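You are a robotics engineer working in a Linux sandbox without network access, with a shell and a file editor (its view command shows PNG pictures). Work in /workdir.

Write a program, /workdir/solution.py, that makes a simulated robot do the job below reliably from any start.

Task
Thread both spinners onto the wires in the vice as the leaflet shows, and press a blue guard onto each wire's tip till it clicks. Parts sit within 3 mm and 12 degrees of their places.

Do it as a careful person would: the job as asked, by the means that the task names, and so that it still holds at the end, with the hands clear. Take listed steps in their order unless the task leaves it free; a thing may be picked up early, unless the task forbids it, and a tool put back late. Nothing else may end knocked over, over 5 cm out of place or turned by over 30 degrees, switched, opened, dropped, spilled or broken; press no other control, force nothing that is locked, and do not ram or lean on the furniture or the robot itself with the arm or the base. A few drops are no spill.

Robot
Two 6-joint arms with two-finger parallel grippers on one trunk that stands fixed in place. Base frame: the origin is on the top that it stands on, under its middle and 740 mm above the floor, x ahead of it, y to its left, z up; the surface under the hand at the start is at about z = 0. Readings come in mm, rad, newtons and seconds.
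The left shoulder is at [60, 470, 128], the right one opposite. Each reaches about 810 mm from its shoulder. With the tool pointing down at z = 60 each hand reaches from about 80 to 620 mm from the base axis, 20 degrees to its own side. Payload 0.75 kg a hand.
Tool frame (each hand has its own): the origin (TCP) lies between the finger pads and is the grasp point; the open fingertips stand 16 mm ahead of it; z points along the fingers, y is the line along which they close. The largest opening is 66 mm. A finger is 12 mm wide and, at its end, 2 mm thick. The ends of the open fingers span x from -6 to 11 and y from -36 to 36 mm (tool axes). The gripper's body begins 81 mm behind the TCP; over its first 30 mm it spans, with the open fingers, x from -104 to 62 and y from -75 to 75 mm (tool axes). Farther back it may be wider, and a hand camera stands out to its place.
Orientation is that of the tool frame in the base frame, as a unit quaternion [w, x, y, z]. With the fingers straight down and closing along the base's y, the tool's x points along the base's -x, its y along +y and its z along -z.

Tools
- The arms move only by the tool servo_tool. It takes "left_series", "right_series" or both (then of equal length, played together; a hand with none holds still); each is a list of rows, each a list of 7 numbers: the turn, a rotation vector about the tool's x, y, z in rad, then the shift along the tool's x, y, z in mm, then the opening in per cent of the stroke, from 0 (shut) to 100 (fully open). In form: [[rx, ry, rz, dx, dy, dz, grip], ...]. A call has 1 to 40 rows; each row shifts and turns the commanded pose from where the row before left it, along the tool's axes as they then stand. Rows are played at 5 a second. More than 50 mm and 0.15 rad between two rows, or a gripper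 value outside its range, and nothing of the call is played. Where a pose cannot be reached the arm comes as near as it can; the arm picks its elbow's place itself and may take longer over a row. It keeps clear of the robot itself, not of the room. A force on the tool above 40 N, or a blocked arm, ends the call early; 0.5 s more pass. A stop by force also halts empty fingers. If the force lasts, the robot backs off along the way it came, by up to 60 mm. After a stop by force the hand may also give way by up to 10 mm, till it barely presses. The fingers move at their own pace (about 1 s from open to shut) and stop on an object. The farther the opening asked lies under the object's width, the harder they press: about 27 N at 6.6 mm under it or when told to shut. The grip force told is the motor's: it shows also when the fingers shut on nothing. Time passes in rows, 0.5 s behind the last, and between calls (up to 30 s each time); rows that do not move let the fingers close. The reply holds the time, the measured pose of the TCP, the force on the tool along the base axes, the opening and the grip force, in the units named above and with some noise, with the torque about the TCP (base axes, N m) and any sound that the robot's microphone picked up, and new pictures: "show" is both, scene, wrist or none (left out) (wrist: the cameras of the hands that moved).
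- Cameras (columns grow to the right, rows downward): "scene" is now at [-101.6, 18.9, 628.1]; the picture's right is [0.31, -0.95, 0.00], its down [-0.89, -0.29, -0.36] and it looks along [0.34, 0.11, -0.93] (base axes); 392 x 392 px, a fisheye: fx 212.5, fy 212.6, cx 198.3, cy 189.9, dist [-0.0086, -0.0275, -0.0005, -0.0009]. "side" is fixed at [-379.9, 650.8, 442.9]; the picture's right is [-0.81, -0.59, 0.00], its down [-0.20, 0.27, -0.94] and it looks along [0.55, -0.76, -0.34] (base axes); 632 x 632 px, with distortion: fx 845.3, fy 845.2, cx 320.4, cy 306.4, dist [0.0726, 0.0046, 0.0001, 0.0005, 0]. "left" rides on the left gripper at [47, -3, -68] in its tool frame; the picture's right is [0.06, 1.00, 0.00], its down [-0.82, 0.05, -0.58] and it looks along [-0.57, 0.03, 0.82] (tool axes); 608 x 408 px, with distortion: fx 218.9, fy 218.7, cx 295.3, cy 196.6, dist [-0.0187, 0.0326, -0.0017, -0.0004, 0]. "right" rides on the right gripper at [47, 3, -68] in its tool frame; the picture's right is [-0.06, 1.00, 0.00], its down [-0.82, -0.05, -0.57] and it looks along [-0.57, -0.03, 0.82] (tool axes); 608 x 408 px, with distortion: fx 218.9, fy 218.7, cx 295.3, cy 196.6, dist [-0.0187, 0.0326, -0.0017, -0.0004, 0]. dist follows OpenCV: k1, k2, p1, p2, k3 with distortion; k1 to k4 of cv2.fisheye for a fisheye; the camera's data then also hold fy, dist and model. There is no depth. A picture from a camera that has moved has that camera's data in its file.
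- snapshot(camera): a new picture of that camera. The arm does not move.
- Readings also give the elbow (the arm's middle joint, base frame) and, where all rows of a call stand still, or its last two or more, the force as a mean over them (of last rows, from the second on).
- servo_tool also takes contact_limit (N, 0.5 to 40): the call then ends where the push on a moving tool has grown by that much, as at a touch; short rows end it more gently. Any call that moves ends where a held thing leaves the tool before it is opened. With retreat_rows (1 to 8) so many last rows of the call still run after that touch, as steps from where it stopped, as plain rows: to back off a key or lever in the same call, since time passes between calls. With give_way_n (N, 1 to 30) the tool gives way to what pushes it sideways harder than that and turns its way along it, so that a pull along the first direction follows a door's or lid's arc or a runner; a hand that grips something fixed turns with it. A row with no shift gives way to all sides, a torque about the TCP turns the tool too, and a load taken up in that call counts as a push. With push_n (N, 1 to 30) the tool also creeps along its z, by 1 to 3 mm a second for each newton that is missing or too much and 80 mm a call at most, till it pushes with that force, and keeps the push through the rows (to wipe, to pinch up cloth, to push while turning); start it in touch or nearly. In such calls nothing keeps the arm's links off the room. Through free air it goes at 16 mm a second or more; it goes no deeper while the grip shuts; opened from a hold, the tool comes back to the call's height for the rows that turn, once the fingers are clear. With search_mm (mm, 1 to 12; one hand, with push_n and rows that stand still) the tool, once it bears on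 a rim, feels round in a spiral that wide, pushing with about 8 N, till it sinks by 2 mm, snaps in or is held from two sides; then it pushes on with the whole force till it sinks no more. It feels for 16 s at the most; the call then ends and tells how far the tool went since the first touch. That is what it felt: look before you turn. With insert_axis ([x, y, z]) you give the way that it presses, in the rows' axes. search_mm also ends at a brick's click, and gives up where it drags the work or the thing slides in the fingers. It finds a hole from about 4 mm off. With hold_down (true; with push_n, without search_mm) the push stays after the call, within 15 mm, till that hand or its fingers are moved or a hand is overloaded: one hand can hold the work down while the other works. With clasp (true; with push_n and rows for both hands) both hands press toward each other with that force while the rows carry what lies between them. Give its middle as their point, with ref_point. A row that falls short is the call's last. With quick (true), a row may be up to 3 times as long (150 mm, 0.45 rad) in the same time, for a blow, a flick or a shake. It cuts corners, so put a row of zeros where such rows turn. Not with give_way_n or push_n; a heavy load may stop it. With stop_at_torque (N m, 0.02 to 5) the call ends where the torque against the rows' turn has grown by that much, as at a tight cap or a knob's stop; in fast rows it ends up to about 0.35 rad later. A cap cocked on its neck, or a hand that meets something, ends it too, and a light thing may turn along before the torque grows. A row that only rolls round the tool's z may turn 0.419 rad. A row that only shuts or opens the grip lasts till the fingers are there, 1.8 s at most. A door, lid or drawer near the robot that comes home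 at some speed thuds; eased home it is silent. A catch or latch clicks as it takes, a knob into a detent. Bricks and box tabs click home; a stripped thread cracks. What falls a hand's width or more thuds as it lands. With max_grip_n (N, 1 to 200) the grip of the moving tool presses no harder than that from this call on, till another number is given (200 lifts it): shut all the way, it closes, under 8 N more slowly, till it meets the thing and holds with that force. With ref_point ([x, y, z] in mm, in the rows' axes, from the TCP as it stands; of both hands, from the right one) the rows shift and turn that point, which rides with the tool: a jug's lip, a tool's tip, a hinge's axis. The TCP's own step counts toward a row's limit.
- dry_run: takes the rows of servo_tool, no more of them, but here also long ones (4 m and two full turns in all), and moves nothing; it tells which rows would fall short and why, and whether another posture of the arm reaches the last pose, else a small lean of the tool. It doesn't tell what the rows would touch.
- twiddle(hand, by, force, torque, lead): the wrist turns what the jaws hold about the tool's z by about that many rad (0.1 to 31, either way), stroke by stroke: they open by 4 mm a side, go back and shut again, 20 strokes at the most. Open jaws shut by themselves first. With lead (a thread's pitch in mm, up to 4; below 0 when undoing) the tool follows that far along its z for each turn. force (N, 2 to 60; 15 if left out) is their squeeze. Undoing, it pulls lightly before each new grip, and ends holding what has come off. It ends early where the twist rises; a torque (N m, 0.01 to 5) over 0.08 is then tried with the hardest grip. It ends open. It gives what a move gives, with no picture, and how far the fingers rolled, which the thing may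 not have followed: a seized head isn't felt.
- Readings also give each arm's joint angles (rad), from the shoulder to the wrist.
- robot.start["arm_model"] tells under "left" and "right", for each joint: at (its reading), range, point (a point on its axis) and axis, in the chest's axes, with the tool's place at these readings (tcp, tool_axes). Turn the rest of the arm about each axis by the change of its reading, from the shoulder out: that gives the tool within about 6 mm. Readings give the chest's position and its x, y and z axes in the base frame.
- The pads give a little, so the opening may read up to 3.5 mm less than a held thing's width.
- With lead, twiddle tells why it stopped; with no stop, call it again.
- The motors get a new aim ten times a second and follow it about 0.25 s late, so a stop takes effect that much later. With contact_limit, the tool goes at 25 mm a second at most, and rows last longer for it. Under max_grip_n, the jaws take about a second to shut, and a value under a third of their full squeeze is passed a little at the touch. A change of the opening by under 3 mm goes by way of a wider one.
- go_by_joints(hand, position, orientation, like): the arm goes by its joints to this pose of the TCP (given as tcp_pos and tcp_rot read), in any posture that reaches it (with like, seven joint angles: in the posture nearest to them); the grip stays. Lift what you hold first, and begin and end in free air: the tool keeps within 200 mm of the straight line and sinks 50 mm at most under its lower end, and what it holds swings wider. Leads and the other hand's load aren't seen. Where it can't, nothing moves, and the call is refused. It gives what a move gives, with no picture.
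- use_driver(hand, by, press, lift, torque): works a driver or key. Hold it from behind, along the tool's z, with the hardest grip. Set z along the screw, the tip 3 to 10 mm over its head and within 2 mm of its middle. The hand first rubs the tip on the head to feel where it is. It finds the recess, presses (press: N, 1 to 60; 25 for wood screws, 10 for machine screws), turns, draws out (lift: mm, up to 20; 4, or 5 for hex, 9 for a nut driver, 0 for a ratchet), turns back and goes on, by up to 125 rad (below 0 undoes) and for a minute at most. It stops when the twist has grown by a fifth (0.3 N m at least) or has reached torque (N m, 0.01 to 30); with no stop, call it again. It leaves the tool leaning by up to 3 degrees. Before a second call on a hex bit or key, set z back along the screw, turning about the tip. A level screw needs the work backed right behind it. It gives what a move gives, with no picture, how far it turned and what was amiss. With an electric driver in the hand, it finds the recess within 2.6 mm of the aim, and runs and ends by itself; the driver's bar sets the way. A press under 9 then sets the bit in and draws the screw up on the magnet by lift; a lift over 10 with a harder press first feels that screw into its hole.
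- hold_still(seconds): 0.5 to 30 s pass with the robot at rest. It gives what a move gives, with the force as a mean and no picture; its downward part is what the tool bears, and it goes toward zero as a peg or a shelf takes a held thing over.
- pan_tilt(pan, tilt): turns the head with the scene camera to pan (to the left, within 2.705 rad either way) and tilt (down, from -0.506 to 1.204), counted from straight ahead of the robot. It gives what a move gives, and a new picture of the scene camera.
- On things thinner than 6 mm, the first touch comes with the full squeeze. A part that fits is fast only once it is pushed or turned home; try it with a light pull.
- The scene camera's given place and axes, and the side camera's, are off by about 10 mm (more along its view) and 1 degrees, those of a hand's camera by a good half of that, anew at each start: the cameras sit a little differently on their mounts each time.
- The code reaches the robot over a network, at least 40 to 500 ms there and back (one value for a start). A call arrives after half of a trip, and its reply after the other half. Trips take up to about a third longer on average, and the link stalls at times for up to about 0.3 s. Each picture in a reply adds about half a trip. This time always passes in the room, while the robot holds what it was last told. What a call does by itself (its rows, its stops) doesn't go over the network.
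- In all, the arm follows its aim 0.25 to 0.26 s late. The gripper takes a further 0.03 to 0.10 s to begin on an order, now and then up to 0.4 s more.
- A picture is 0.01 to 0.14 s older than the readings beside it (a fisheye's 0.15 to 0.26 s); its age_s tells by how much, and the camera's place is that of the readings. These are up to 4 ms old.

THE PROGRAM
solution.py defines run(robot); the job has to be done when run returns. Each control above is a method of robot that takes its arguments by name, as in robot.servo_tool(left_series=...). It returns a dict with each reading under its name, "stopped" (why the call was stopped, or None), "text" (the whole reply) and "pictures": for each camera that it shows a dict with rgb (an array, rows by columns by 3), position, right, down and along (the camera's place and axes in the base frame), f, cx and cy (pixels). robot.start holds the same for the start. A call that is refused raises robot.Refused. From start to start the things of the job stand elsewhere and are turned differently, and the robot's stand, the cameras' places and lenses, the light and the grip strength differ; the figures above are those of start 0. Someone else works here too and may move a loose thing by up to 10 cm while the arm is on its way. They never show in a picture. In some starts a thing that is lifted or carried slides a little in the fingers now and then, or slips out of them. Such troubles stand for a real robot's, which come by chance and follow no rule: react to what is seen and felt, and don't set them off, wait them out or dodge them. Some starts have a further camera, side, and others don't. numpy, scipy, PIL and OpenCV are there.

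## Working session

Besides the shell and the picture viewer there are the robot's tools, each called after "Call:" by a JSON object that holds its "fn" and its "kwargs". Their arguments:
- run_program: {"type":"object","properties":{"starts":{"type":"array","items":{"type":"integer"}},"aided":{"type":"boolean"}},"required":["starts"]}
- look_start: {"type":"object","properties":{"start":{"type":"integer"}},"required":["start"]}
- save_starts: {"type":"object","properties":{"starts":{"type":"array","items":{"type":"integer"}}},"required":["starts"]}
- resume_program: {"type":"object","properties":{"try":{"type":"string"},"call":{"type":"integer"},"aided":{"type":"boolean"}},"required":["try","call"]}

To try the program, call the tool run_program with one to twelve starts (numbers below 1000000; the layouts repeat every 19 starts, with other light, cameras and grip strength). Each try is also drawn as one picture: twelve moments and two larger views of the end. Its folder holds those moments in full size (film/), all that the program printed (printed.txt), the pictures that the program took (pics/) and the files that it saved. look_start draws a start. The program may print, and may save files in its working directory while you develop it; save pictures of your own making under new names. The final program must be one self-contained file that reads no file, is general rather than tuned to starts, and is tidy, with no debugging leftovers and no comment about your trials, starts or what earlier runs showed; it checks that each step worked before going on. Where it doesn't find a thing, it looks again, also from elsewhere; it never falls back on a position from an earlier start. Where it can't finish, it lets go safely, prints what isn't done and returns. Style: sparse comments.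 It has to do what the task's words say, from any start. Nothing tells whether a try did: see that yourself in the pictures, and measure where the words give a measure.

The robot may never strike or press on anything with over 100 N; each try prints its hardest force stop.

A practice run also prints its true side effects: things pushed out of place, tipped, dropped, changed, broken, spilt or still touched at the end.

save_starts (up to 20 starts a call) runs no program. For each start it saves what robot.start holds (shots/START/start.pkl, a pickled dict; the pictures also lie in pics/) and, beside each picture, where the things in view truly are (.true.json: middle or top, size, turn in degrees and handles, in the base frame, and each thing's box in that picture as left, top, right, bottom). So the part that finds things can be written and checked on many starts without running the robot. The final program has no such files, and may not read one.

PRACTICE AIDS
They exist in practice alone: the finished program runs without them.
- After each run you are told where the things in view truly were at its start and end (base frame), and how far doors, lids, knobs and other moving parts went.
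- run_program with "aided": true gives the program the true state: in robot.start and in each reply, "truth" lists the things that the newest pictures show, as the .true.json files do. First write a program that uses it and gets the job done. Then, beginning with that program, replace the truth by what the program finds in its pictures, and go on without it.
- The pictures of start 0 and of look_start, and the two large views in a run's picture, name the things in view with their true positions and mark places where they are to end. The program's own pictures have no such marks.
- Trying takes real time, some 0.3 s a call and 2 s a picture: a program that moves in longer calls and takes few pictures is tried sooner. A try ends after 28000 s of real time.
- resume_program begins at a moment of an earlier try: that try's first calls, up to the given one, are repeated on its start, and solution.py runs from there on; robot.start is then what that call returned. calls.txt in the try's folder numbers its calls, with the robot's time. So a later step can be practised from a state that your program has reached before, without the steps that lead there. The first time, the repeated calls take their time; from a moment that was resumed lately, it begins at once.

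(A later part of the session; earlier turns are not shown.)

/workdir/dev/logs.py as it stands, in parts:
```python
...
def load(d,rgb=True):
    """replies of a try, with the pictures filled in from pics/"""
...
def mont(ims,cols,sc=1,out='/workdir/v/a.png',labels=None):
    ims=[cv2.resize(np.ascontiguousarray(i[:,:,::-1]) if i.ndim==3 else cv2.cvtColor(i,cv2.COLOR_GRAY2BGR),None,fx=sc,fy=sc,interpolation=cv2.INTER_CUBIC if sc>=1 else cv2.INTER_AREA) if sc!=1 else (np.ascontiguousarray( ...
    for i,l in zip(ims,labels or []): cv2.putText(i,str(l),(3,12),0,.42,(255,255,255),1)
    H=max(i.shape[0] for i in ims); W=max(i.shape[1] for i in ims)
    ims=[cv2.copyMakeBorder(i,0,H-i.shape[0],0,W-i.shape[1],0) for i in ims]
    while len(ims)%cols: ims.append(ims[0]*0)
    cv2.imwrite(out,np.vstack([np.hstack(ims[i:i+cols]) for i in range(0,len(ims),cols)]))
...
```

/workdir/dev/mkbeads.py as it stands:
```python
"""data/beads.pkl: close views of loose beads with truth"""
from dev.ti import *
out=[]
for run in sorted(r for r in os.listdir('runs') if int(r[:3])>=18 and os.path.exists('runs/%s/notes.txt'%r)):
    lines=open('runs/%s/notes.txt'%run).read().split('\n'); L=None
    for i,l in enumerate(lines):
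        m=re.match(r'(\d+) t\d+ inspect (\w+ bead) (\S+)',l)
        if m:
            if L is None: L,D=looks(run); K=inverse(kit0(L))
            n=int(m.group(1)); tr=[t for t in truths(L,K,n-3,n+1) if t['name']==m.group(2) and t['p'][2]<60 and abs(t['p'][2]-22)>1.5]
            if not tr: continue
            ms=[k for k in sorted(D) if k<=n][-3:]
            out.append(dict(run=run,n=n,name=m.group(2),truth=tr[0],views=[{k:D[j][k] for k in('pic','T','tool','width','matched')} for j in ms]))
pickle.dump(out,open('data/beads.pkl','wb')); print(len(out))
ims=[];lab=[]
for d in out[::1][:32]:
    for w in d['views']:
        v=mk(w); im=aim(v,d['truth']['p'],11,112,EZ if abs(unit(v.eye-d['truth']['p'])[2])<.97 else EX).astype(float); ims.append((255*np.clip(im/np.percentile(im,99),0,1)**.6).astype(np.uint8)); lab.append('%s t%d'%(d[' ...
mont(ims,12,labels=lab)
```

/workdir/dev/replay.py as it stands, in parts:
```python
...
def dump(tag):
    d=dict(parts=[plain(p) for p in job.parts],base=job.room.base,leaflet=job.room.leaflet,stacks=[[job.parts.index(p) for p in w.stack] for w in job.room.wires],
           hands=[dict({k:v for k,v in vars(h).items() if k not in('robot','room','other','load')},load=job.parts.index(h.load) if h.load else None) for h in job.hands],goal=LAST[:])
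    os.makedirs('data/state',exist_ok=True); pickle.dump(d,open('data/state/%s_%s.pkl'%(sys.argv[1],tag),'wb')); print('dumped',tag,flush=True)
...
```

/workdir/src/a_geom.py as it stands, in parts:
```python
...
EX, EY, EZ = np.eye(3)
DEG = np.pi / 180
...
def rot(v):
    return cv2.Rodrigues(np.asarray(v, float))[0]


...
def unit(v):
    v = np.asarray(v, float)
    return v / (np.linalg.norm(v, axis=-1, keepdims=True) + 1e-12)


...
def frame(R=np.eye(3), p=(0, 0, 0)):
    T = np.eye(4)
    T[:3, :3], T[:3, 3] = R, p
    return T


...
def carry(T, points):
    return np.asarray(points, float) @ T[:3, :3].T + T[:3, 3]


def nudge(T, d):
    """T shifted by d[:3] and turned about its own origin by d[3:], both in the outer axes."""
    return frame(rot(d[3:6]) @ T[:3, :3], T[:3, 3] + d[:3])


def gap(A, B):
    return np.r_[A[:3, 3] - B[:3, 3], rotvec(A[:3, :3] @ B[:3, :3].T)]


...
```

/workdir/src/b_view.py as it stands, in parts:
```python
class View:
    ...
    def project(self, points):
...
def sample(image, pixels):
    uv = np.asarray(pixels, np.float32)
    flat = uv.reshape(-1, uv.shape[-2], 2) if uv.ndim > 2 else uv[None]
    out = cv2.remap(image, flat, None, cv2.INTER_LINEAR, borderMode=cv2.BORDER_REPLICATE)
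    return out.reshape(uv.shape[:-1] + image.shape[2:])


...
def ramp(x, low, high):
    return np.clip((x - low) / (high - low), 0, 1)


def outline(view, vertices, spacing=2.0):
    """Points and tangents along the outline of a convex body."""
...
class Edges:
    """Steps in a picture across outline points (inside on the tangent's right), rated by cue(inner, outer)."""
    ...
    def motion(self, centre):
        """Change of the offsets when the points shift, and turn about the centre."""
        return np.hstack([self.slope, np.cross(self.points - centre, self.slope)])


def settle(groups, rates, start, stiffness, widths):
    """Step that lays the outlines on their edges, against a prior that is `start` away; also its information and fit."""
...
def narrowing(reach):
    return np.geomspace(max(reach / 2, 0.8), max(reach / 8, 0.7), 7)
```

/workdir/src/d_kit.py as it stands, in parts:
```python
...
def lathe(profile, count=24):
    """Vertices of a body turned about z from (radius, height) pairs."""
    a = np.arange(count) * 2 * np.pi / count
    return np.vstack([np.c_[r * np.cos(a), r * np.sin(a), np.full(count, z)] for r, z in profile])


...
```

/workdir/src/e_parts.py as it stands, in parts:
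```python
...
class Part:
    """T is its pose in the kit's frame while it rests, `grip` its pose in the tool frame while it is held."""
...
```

View /workdir/v/a.png

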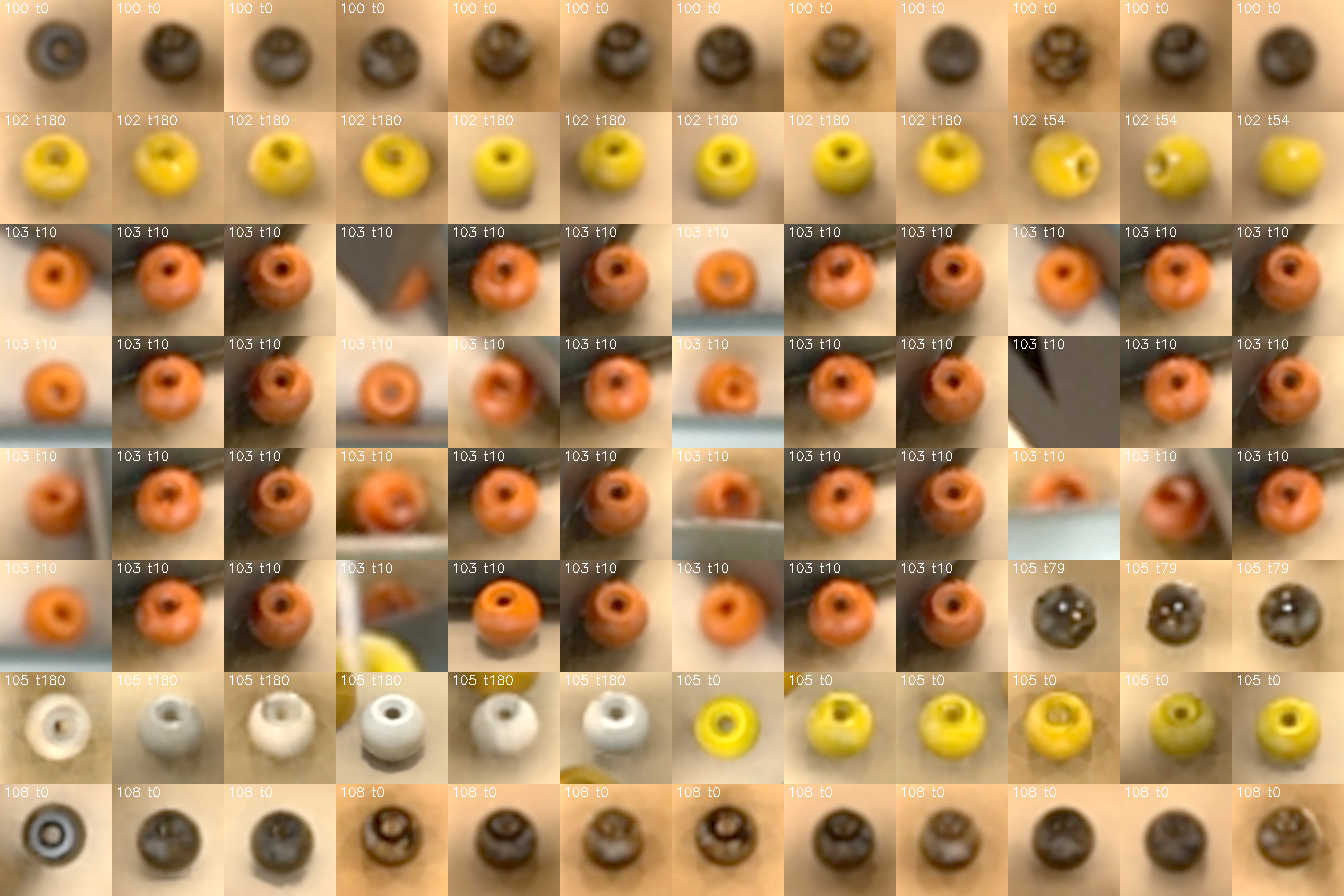

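```bash
cd /workdir && export OMP_NUM_THREADS=1 OPENBLAS_NUM_THREADS=1
cat > dev/be.py <<'E'
"""per-view features of bead attitudes"""
from dev.ti import *
AX=[(0,0)]+[(t,a) for t,n in ((20,8),(38,16),(54,24),(67,24),(79,24)) for a in np.arange(n)*360/n]+[(90,a) for a in np.arange(12)*15]
RS=[rot(EZ*a*DEG)@rot(EY*t*DEG) for t,a in AX]
RINGS=[(2.7,5),(3.3,5),(4.0,5),(1.7,3.5)]
def feats(p,v,T0):
    out=[]
    def sil(T,reach): 
        return Edges(v,*outline(v,carry(T,p.shape.pieces[0]),1.0),p.cue,reach)
    ball=lathe([(np.sqrt(6.3**2-z*z),z) for z in np.linspace(-6,6,11)]); T=T0
    for reach in (6,3):
        e=Edges(v,*outline(v,ball+T[:3,3],1.0),p.cue,reach)
        if e.count<20: return None
        step,_,m=settle([e],[e.motion(T[:3,3])],gap(T0,T),np.diag(np.array([2,2,2,1e-3,1e-3,1e-3])**-2.),narrowing(reach)); T=nudge(T,step)
    c=T[:3,3]
    for R in RS:
        T=frame(R,c); e=sil(T,3)
        step,_,m=settle([e],[e.motion(c)],np.zeros(6),np.diag(np.array([1,1,1,1e-3,1e-3,1e-3])**-2.),[1.5,1,.7,.5]); T=nudge(T,step)
        ray=unit(v.eye-c); end=np.sign(ray@R[:,2]); facing=unit(v.eye-carry(T,end*5*EZ))@R[:,2]*end; row=[m.mean(),facing]
        circle=lathe([(1,0)],20)@R.T
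        for r,z in RINGS:
            g=Edges(v,carry(T,end*z*EZ)+r*circle,np.cross(circle,end*R[:,2]),any_step,1.5)
            row.append((g.strength*np.exp(-.5*(g.offset/.6)**2)).max(1).mean() if g.count else 0)
        out.append(row)
    return np.array(out)
def one(d):
    p=Part(d['name']); return [feats(p,mk(w),frame(p=d['truth']['p'])) for w in d['views']]
if __name__=='__main__':
    from multiprocessing import Pool
    cv2.setNumThreads(1); B=pickle.load(open('data/beads.pkl','rb')); B=[d for d in B if not(d['run'].endswith('103') and d['n']>300)]; t0=time.time()
    F=Pool(2).map(one,B); pickle.dump((B,F),open('data/beadf.pkl','wb')); print(len(B),time.time()-t0)
E
python3 -m dev.be; cat > dev/be2.py <<'E'
from dev.be import *
B,F=pickle.load(open('data/beadf.pkl','rb')); A=np.array([R[:,2] for R in RS]); tl=np.array([t for t,a in AX])
def score(f,w,ws=1):
    s=0
    for x in f:
        if x is None: continue
        s=s+ws*x[:,0]
        for k in range(4):
            vis=ramp(x[:,1],*((0.55,0.8) if k==3 else (0.25,0.55))); base=(x[:,2+k]*vis).sum()/vis.sum(); s=s+w[k]*vis*(x[:,2+k]-base)
    return s
for ws,w in ((1,(0,0,0,0)),(0,(1,0,0,0)),(0,(0,1,0,0)),(0,(0,0,1,0)),(0,(0,0,0,1)),(0,(1,1,1,1)),(1,(.3,.3,.3,.3)),(1,(.15,.15,.15,.15)),(1,(.5,0,.3,.5))):
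    out=[]
    for d,f in zip(B,F):
        s=score(f,w,ws); t=d['truth']['tilt']; t=min(t,180-t); i=np.argmax(s); out.append(abs(tl[i]-t))
    print(ws,w,'bad',sum(o>22 for o in out),out)
for d,f in zip(B,F):
    s=score(f,(.3,.3,.3,.3)); i=np.argmax(s); far=abs(A@A[i])<np.cos(35*DEG); j=np.argmax(s-9*~far); print(d['run'][-3:],d['n'],d['name'],'true',d['truth']['tilt'],d['truth']['yaw'],'est',AX[i],'2nd',AX[j],'margin %.2f'%(s[i]-s[j]))
E
python3 -m dev.be2 | sed 's/np.int64(\([0-9]*\))/\1/g; s/np.float64(\([0-9.]*\))/\1/g'
```

```text
32 44.505436420440674
1 (0, 0, 0, 0) bad 26 [54, 38, 38, 54, 54, 67, 54, 0, 28, 44, 0, 67, 67, 67, 79, 38, 54, 54, 38, 0, 67, 79, 0, 90, 38, 0, 0, 25, 38, 38, 38, 38]
0 (1, 0, 0, 0) bad 13 [0, 54, 90, 90, 0, 20, 0, 0, 44, 10, 59, 20, 0, 0, 0, 0, 38, 54, 54, 25, 38, 0, 41, 54, 20, 0, 25, 0, 20, 20, 0, 20]
0 (0, 1, 0, 0) bad 21 [20, 90, 90, 90, 20, 38, 20, 0, 10, 28, 41, 38, 54, 67, 38, 20, 38, 67, 38, 25, 20, 20, 25, 67, 79, 0, 12, 0, 54, 90, 54, 54]
0 (0, 0, 1, 0) bad 17 [67, 0, 90, 20, 54, 38, 38, 13, 10, 69, 25, 0, 0, 54, 20, 0, 0, 0, 90, 41, 20, 20, 25, 67, 0, 13, 41, 25, 79, 67, 20, 67]
0 (0, 0, 0, 1) bad 15 [67, 67, 67, 20, 0, 0, 0, 34, 10, 10, 59, 0, 0, 0, 0, 67, 67, 67, 67, 79, 0, 0, 59, 54, 0, 34, 59, 59, 0, 0, 0, 0]
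0 (1, 1, 1, 1) bad 10 [20, 20, 90, 90, 0, 0, 0, 0, 10, 10, 41, 0, 0, 0, 0, 0, 0, 67, 54, 25, 20, 0, 25, 67, 20, 0, 25, 59, 20, 20, 0, 20]
1 (0.3, 0.3, 0.3, 0.3) bad 6 [20, 20, 90, 20, 0, 67, 0, 0, 10, 10, 0, 0, 0, 0, 0, 0, 0, 20, 54, 0, 67, 0, 0, 38, 20, 0, 0, 25, 20, 20, 0, 20]
1 (0.15, 0.15, 0.15, 0.15) bad 6 [20, 20, 90, 20, 0, 67, 0, 0, 10, 10, 0, 0, 0, 0, 0, 0, 0, 20, 54, 0, 67, 0, 0, 38, 20, 0, 0, 25, 20, 20, 0, 20]
1 (0.5, 0, 0.3, 0.5) bad 5 [20, 20, 90, 20, 0, 0, 0, 0, 10, 10, 59, 0, 0, 0, 0, 0, 0, 20, 54, 0, 0, 0, 0, 38, 0, 0, 0, 25, 0, 0, 0, 0]
100 95 black bead true 0 149.0 est (20, 90.0) 2nd (67, 270.0) margin 0.17
100 145 black bead true 0 10.0 est (20, 315.0) 2nd (90, 45) margin 0.04
100 198 black bead true 0 -31.0 est (90, 135) 2nd (90, 30) margin 0.01
100 250 black bead true 0 -165.0 est (20, 315.0) 2nd (90, 120) margin 0.03
102 303 yellow bead true 180 -25.0 est (0, 0) 2nd (67, 60.0) margin 0.29
102 352 yellow bead true 180 127.0 est (67, 180.0) 2nd (0, 0) margin 0.03
102 405 yellow bead true 180 126.0 est (0, 0) 2nd (79, 330.0) margin 0.20
102 450 yellow bead true 54 -65.0 est (54, 150.0) 2nd (54, 195.0) margin 0.40
103 281 orange bead true 10 56.0 est (0, 0) 2nd (54, 15.0) margin 0.23
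103 294 orange bead true 10 56.0 est (0, 0) 2nd (54, 30.0) margin 0.28
105 112 black bead true 79 -3.0 est (79, 90.0) 2nd (38, 180.0) margin 0.14
105 159 white bead true 180 -106.0 est (0, 0) 2nd (38, 292.5) margin 0.33
105 196 white bead true 180 -141.0 est (0, 0) 2nd (67, 240.0) margin 0.75
105 298 yellow bead true 0 -120.0 est (0, 0) 2nd (67, 255.0) margin 0.59
105 361 yellow bead true 0 177.0 est (0, 0) 2nd (38, 270.0) margin 0.60
108 134 black bead true 0 -120.0 est (0, 0) 2nd (67, 15.0) margin 0.18
108 186 black bead true 0 -167.0 est (0, 0) 2nd (38, 270.0) margin 0.08
108 234 black bead true 0 132.0 est (20, 90.0) 2nd (79, 315.0) margin 0.04
108 295 black bead true 0 -130.0 est (54, 15.0) 2nd (20, 225.0) margin 0.03
113 206 yellow bead true 101 101.0 est (79, 30.0) 2nd (67, 150.0) margin 0.16
113 291 yellow bead true 0 -28.0 est (67, 345.0) 2nd (20, 45.0) margin 0.02
113 341 yellow bead true 0 77.0 est (0, 0) 2nd (79, 195.0) margin 0.37
113 391 red bead true 79 167.0 est (79, 270.0) 2nd (38, 45.0) margin 0.24
t96 106 black bead true 0 -20.0 est (38, 202.5) 2nd (79, 30.0) margin 0.02
t96 162 black bead true 0 122.0 est (20, 0.0) 2nd (20, 225.0) margin 0.08
t96 228 black bead true 54 68.0 est (54, 30.0) 2nd (20, 225.0) margin 0.15
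t96 258 black bead true 101 114.0 est (79, 180.0) 2nd (38, 180.0) margin 0.13
t96 396 yellow bead true 79 -66.0 est (54, 240.0) 2nd (79, 15.0) margin 0.14
t97 253 orange bead true 0 -151.0 est (20, 135.0) 2nd (20, 270.0) margin 0.11
t97 305 orange bead true 0 -152.0 est (20, 180.0) 2nd (90, 150) margin 0.08
t97 354 orange bead true 0 101.0 est (0, 0) 2nd (38, 225.0) margin 0.12
t97 401 orange bead true 0 -91.0 est (20, 270.0) 2nd (54, 60.0) margin 0.06
```

```bash
cd /workdir && export OMP_NUM_THREADS=1 OPENBLAS_NUM_THREADS=1 && cat > dev/be3.py <<'E'
from dev.be import *
B,F=pickle.load(open('data/beadf.pkl','rb')); A=np.array([R[:,2] for R in RS]); tl=np.array([t for t,a in AX])
def patch(p,v,T0):
    ball=lathe([(np.sqrt(6.3**2-z*z),z) for z in np.linspace(-6,6,11)]); T=T0
    for reach in (6,3):
        e=Edges(v,*outline(v,ball+T[:3,3],1.0),p.cue,reach)
        if e.count<20: return None
        step,_,m=settle([e],[e.motion(T[:3,3])],gap(T0,T),np.diag(np.array([2,2,2,1e-3,1e-3,1e-3])**-2.),narrowing(reach)); T=nudge(T,step)
    c=T[:3,3]; z=unit(v.eye-c); x=unit(np.cross(z,EX+.3*EY)); y=np.cross(z,x); g=np.arange(-32,33)*.25
    return np.log(sample(v.rgb,v.project(c+g[None,:,None]*x+g[:,None,None]*y))+12),np.array([x,y,z])
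P=[[patch(Part(d['name']),mk(w),frame(p=d['truth']['p'])) for w in d['views']] for d in B]
pickle.dump(P,open('data/beadp.pkl','wb'))
g=np.arange(-32,33)*.25; rr=np.hypot(g[None],g[:,None]); ims=[];lab=[]
for d,ps in zip(B,P):
    for q in ps:
        L=q[0].mean(-1).astype(np.float32); m=(rr<5.3).astype(np.float32)
        Lm=np.where(m>0,L,-9).astype(np.float32); k=cv2.getStructuringElement(cv2.MORPH_ELLIPSE,(17,17))
        dil=cv2.dilate(Lm,k); clo=cv2.erode(np.where(m>0,dil,9).astype(np.float32),k); top=(clo-L)*m
        a=np.exp(q[0])-12; ims+= [(255*np.clip(a/np.percentile(a,99),0,1)**.6).astype(np.uint8)]; lab.append('t%d'%d['truth']['tilt']); ims.append(np.repeat((255*np.clip(top/max(top.max(),.1),0,1)).astype(np.uint8)[...,None],3,2)); lab.append('')
mont(ims,18,1.15,labels=lab)
E
python3 -m dev.be3
```

```text
Traceback (most recent call last):
  File "/workdir/dev/be3.py", line 16, in <module>
    L=q[0].mean(-1).astype(np.float32); m=(rr<5.3).astype(np.float32)
      ~^^^
TypeError: 'NoneType' object is not subscriptable
```

View /workdir/v/a.png

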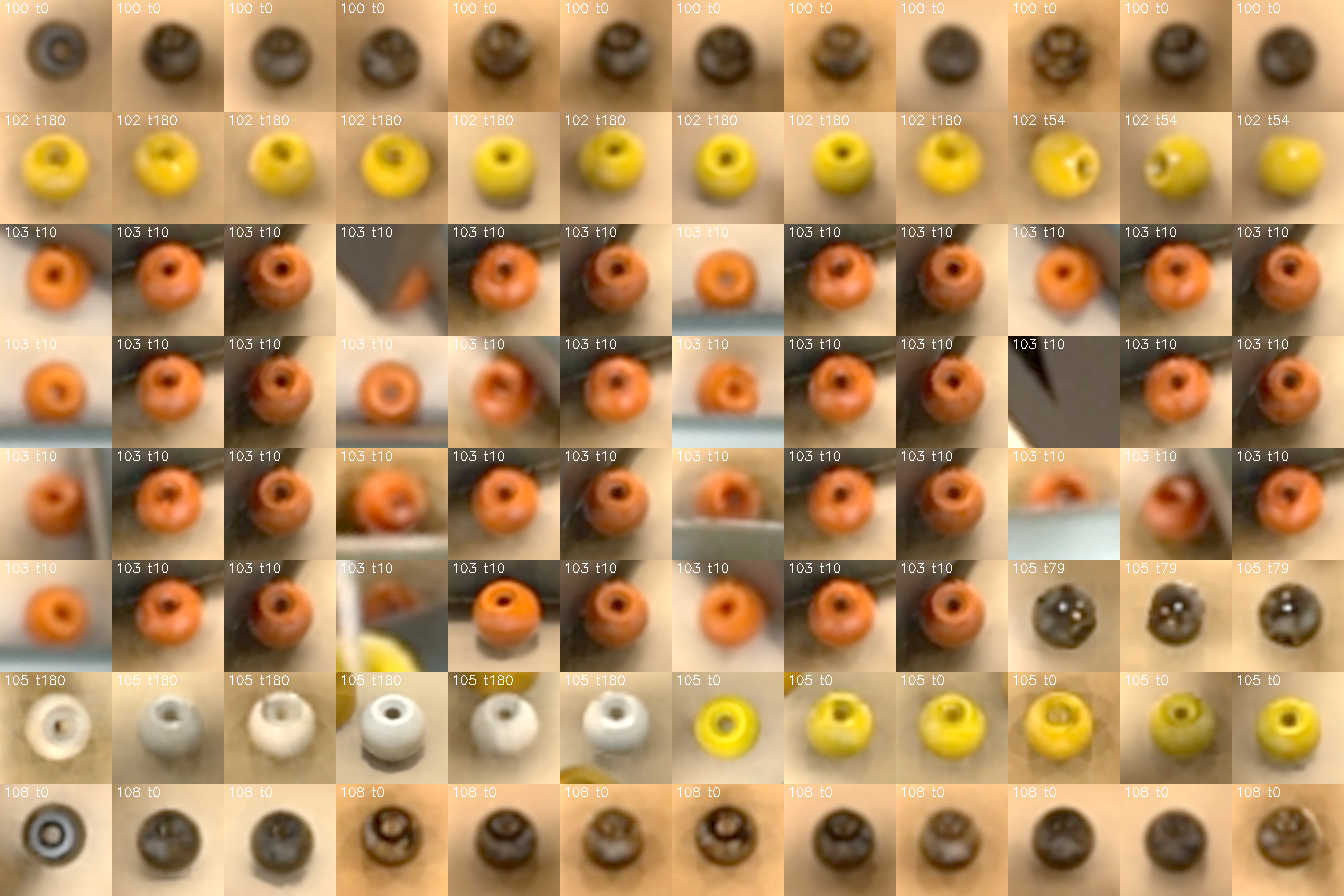

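```bash
cd /workdir && export OMP_NUM_THREADS=1 OPENBLAS_NUM_THREADS=1 && sed -i 's/^    for q in ps:/    for q in ps:\n        q=q or ps[-1]/' dev/be3.py && python3 -m dev.be3
```

```text
(no output)
```

View /workdir/v/a.png

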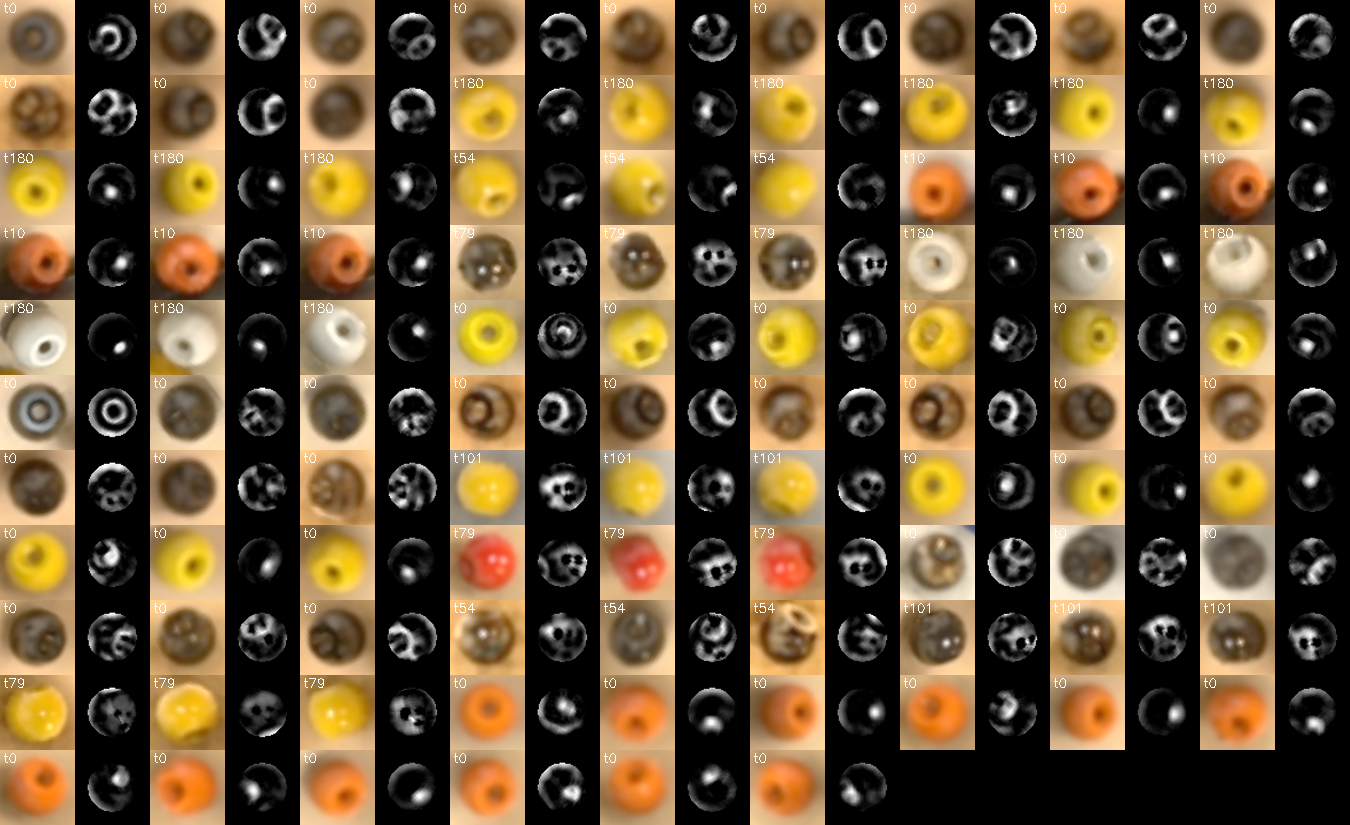

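```bash
cd /workdir; ls; ls src dev data; wc -l src/*
```

```text
__pycache__
data
dev
pics
runs
shots
solution.py
src
start0
v
data:
beadf.pkl
beadp.pkl
beads.pkl
c12
c13
c14
c16
c3
c4
c8
c9
claims.pkl
found0.pkl
found1.pkl
found12.pkl
found13.pkl
found14.pkl
found16.pkl
found18.pkl
found2.pkl
found3.pkl
found4.pkl
found5.pkl
found6.pkl
found8.pkl
found9.pkl
held.pkl
keep
metal.pkl
mounts.pkl
poses.pkl
s0
s1
s12
s13
s14
s16
s18
s2
s3
s4
s5
s6
s8
s9
state
surveys.pkl
th3.pkl
views.pkl

dev:
arm0.py
base.py
bc.py
bc2.py
be.py
be2.py
be3.py
build.sh
cal1.py
cal2.py
cal3.py
cal4.py
cam.py
cl.py
cmd.py
collect.py
crops.py
crops2.py
dry.py
dry2.py
ds.py
e1.py
e2.py
e3.py
e4.py
ebase.py
ed.py
fake.py
fing.py
fr.py
h.py
held.py
hv.py
lb.py
leaf.py
lm.py
logs.py
mkbeads.py
mkclaims.py
mksv.py
mont.py
names.py
pv.py
relook.py
replay.py
ring.py
rv.py
shape.py
spy.py
st.py
surv.py
sv.py
t1.py
t2.py
t51.py
tf.py
th.py
th2.py
th3.py
th3r.py
ti.py
tmp.py
tp.py
trr.py
tsd.py
why.py
x1.py
x2.py
x3.py
x4.py

src:
a_geom.py
b_view.py
c_arm.py
d_kit.py
e_parts.py
f_room.py
g_hand.py
h_survey.py
i_find.py
j_plan.py
k_job.py
l_run.py
   70 src/a_geom.py
  137 src/b_view.py
  101 src/c_arm.py
  107 src/d_kit.py
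  205 src/e_parts.py
   73 src/f_room.py
  262 src/g_hand.py
   66 src/h_survey.py
   89 src/i_find.py
  115 src/j_plan.py
  340 src/k_job.py
   11 src/l_run.py
 1576 total
```

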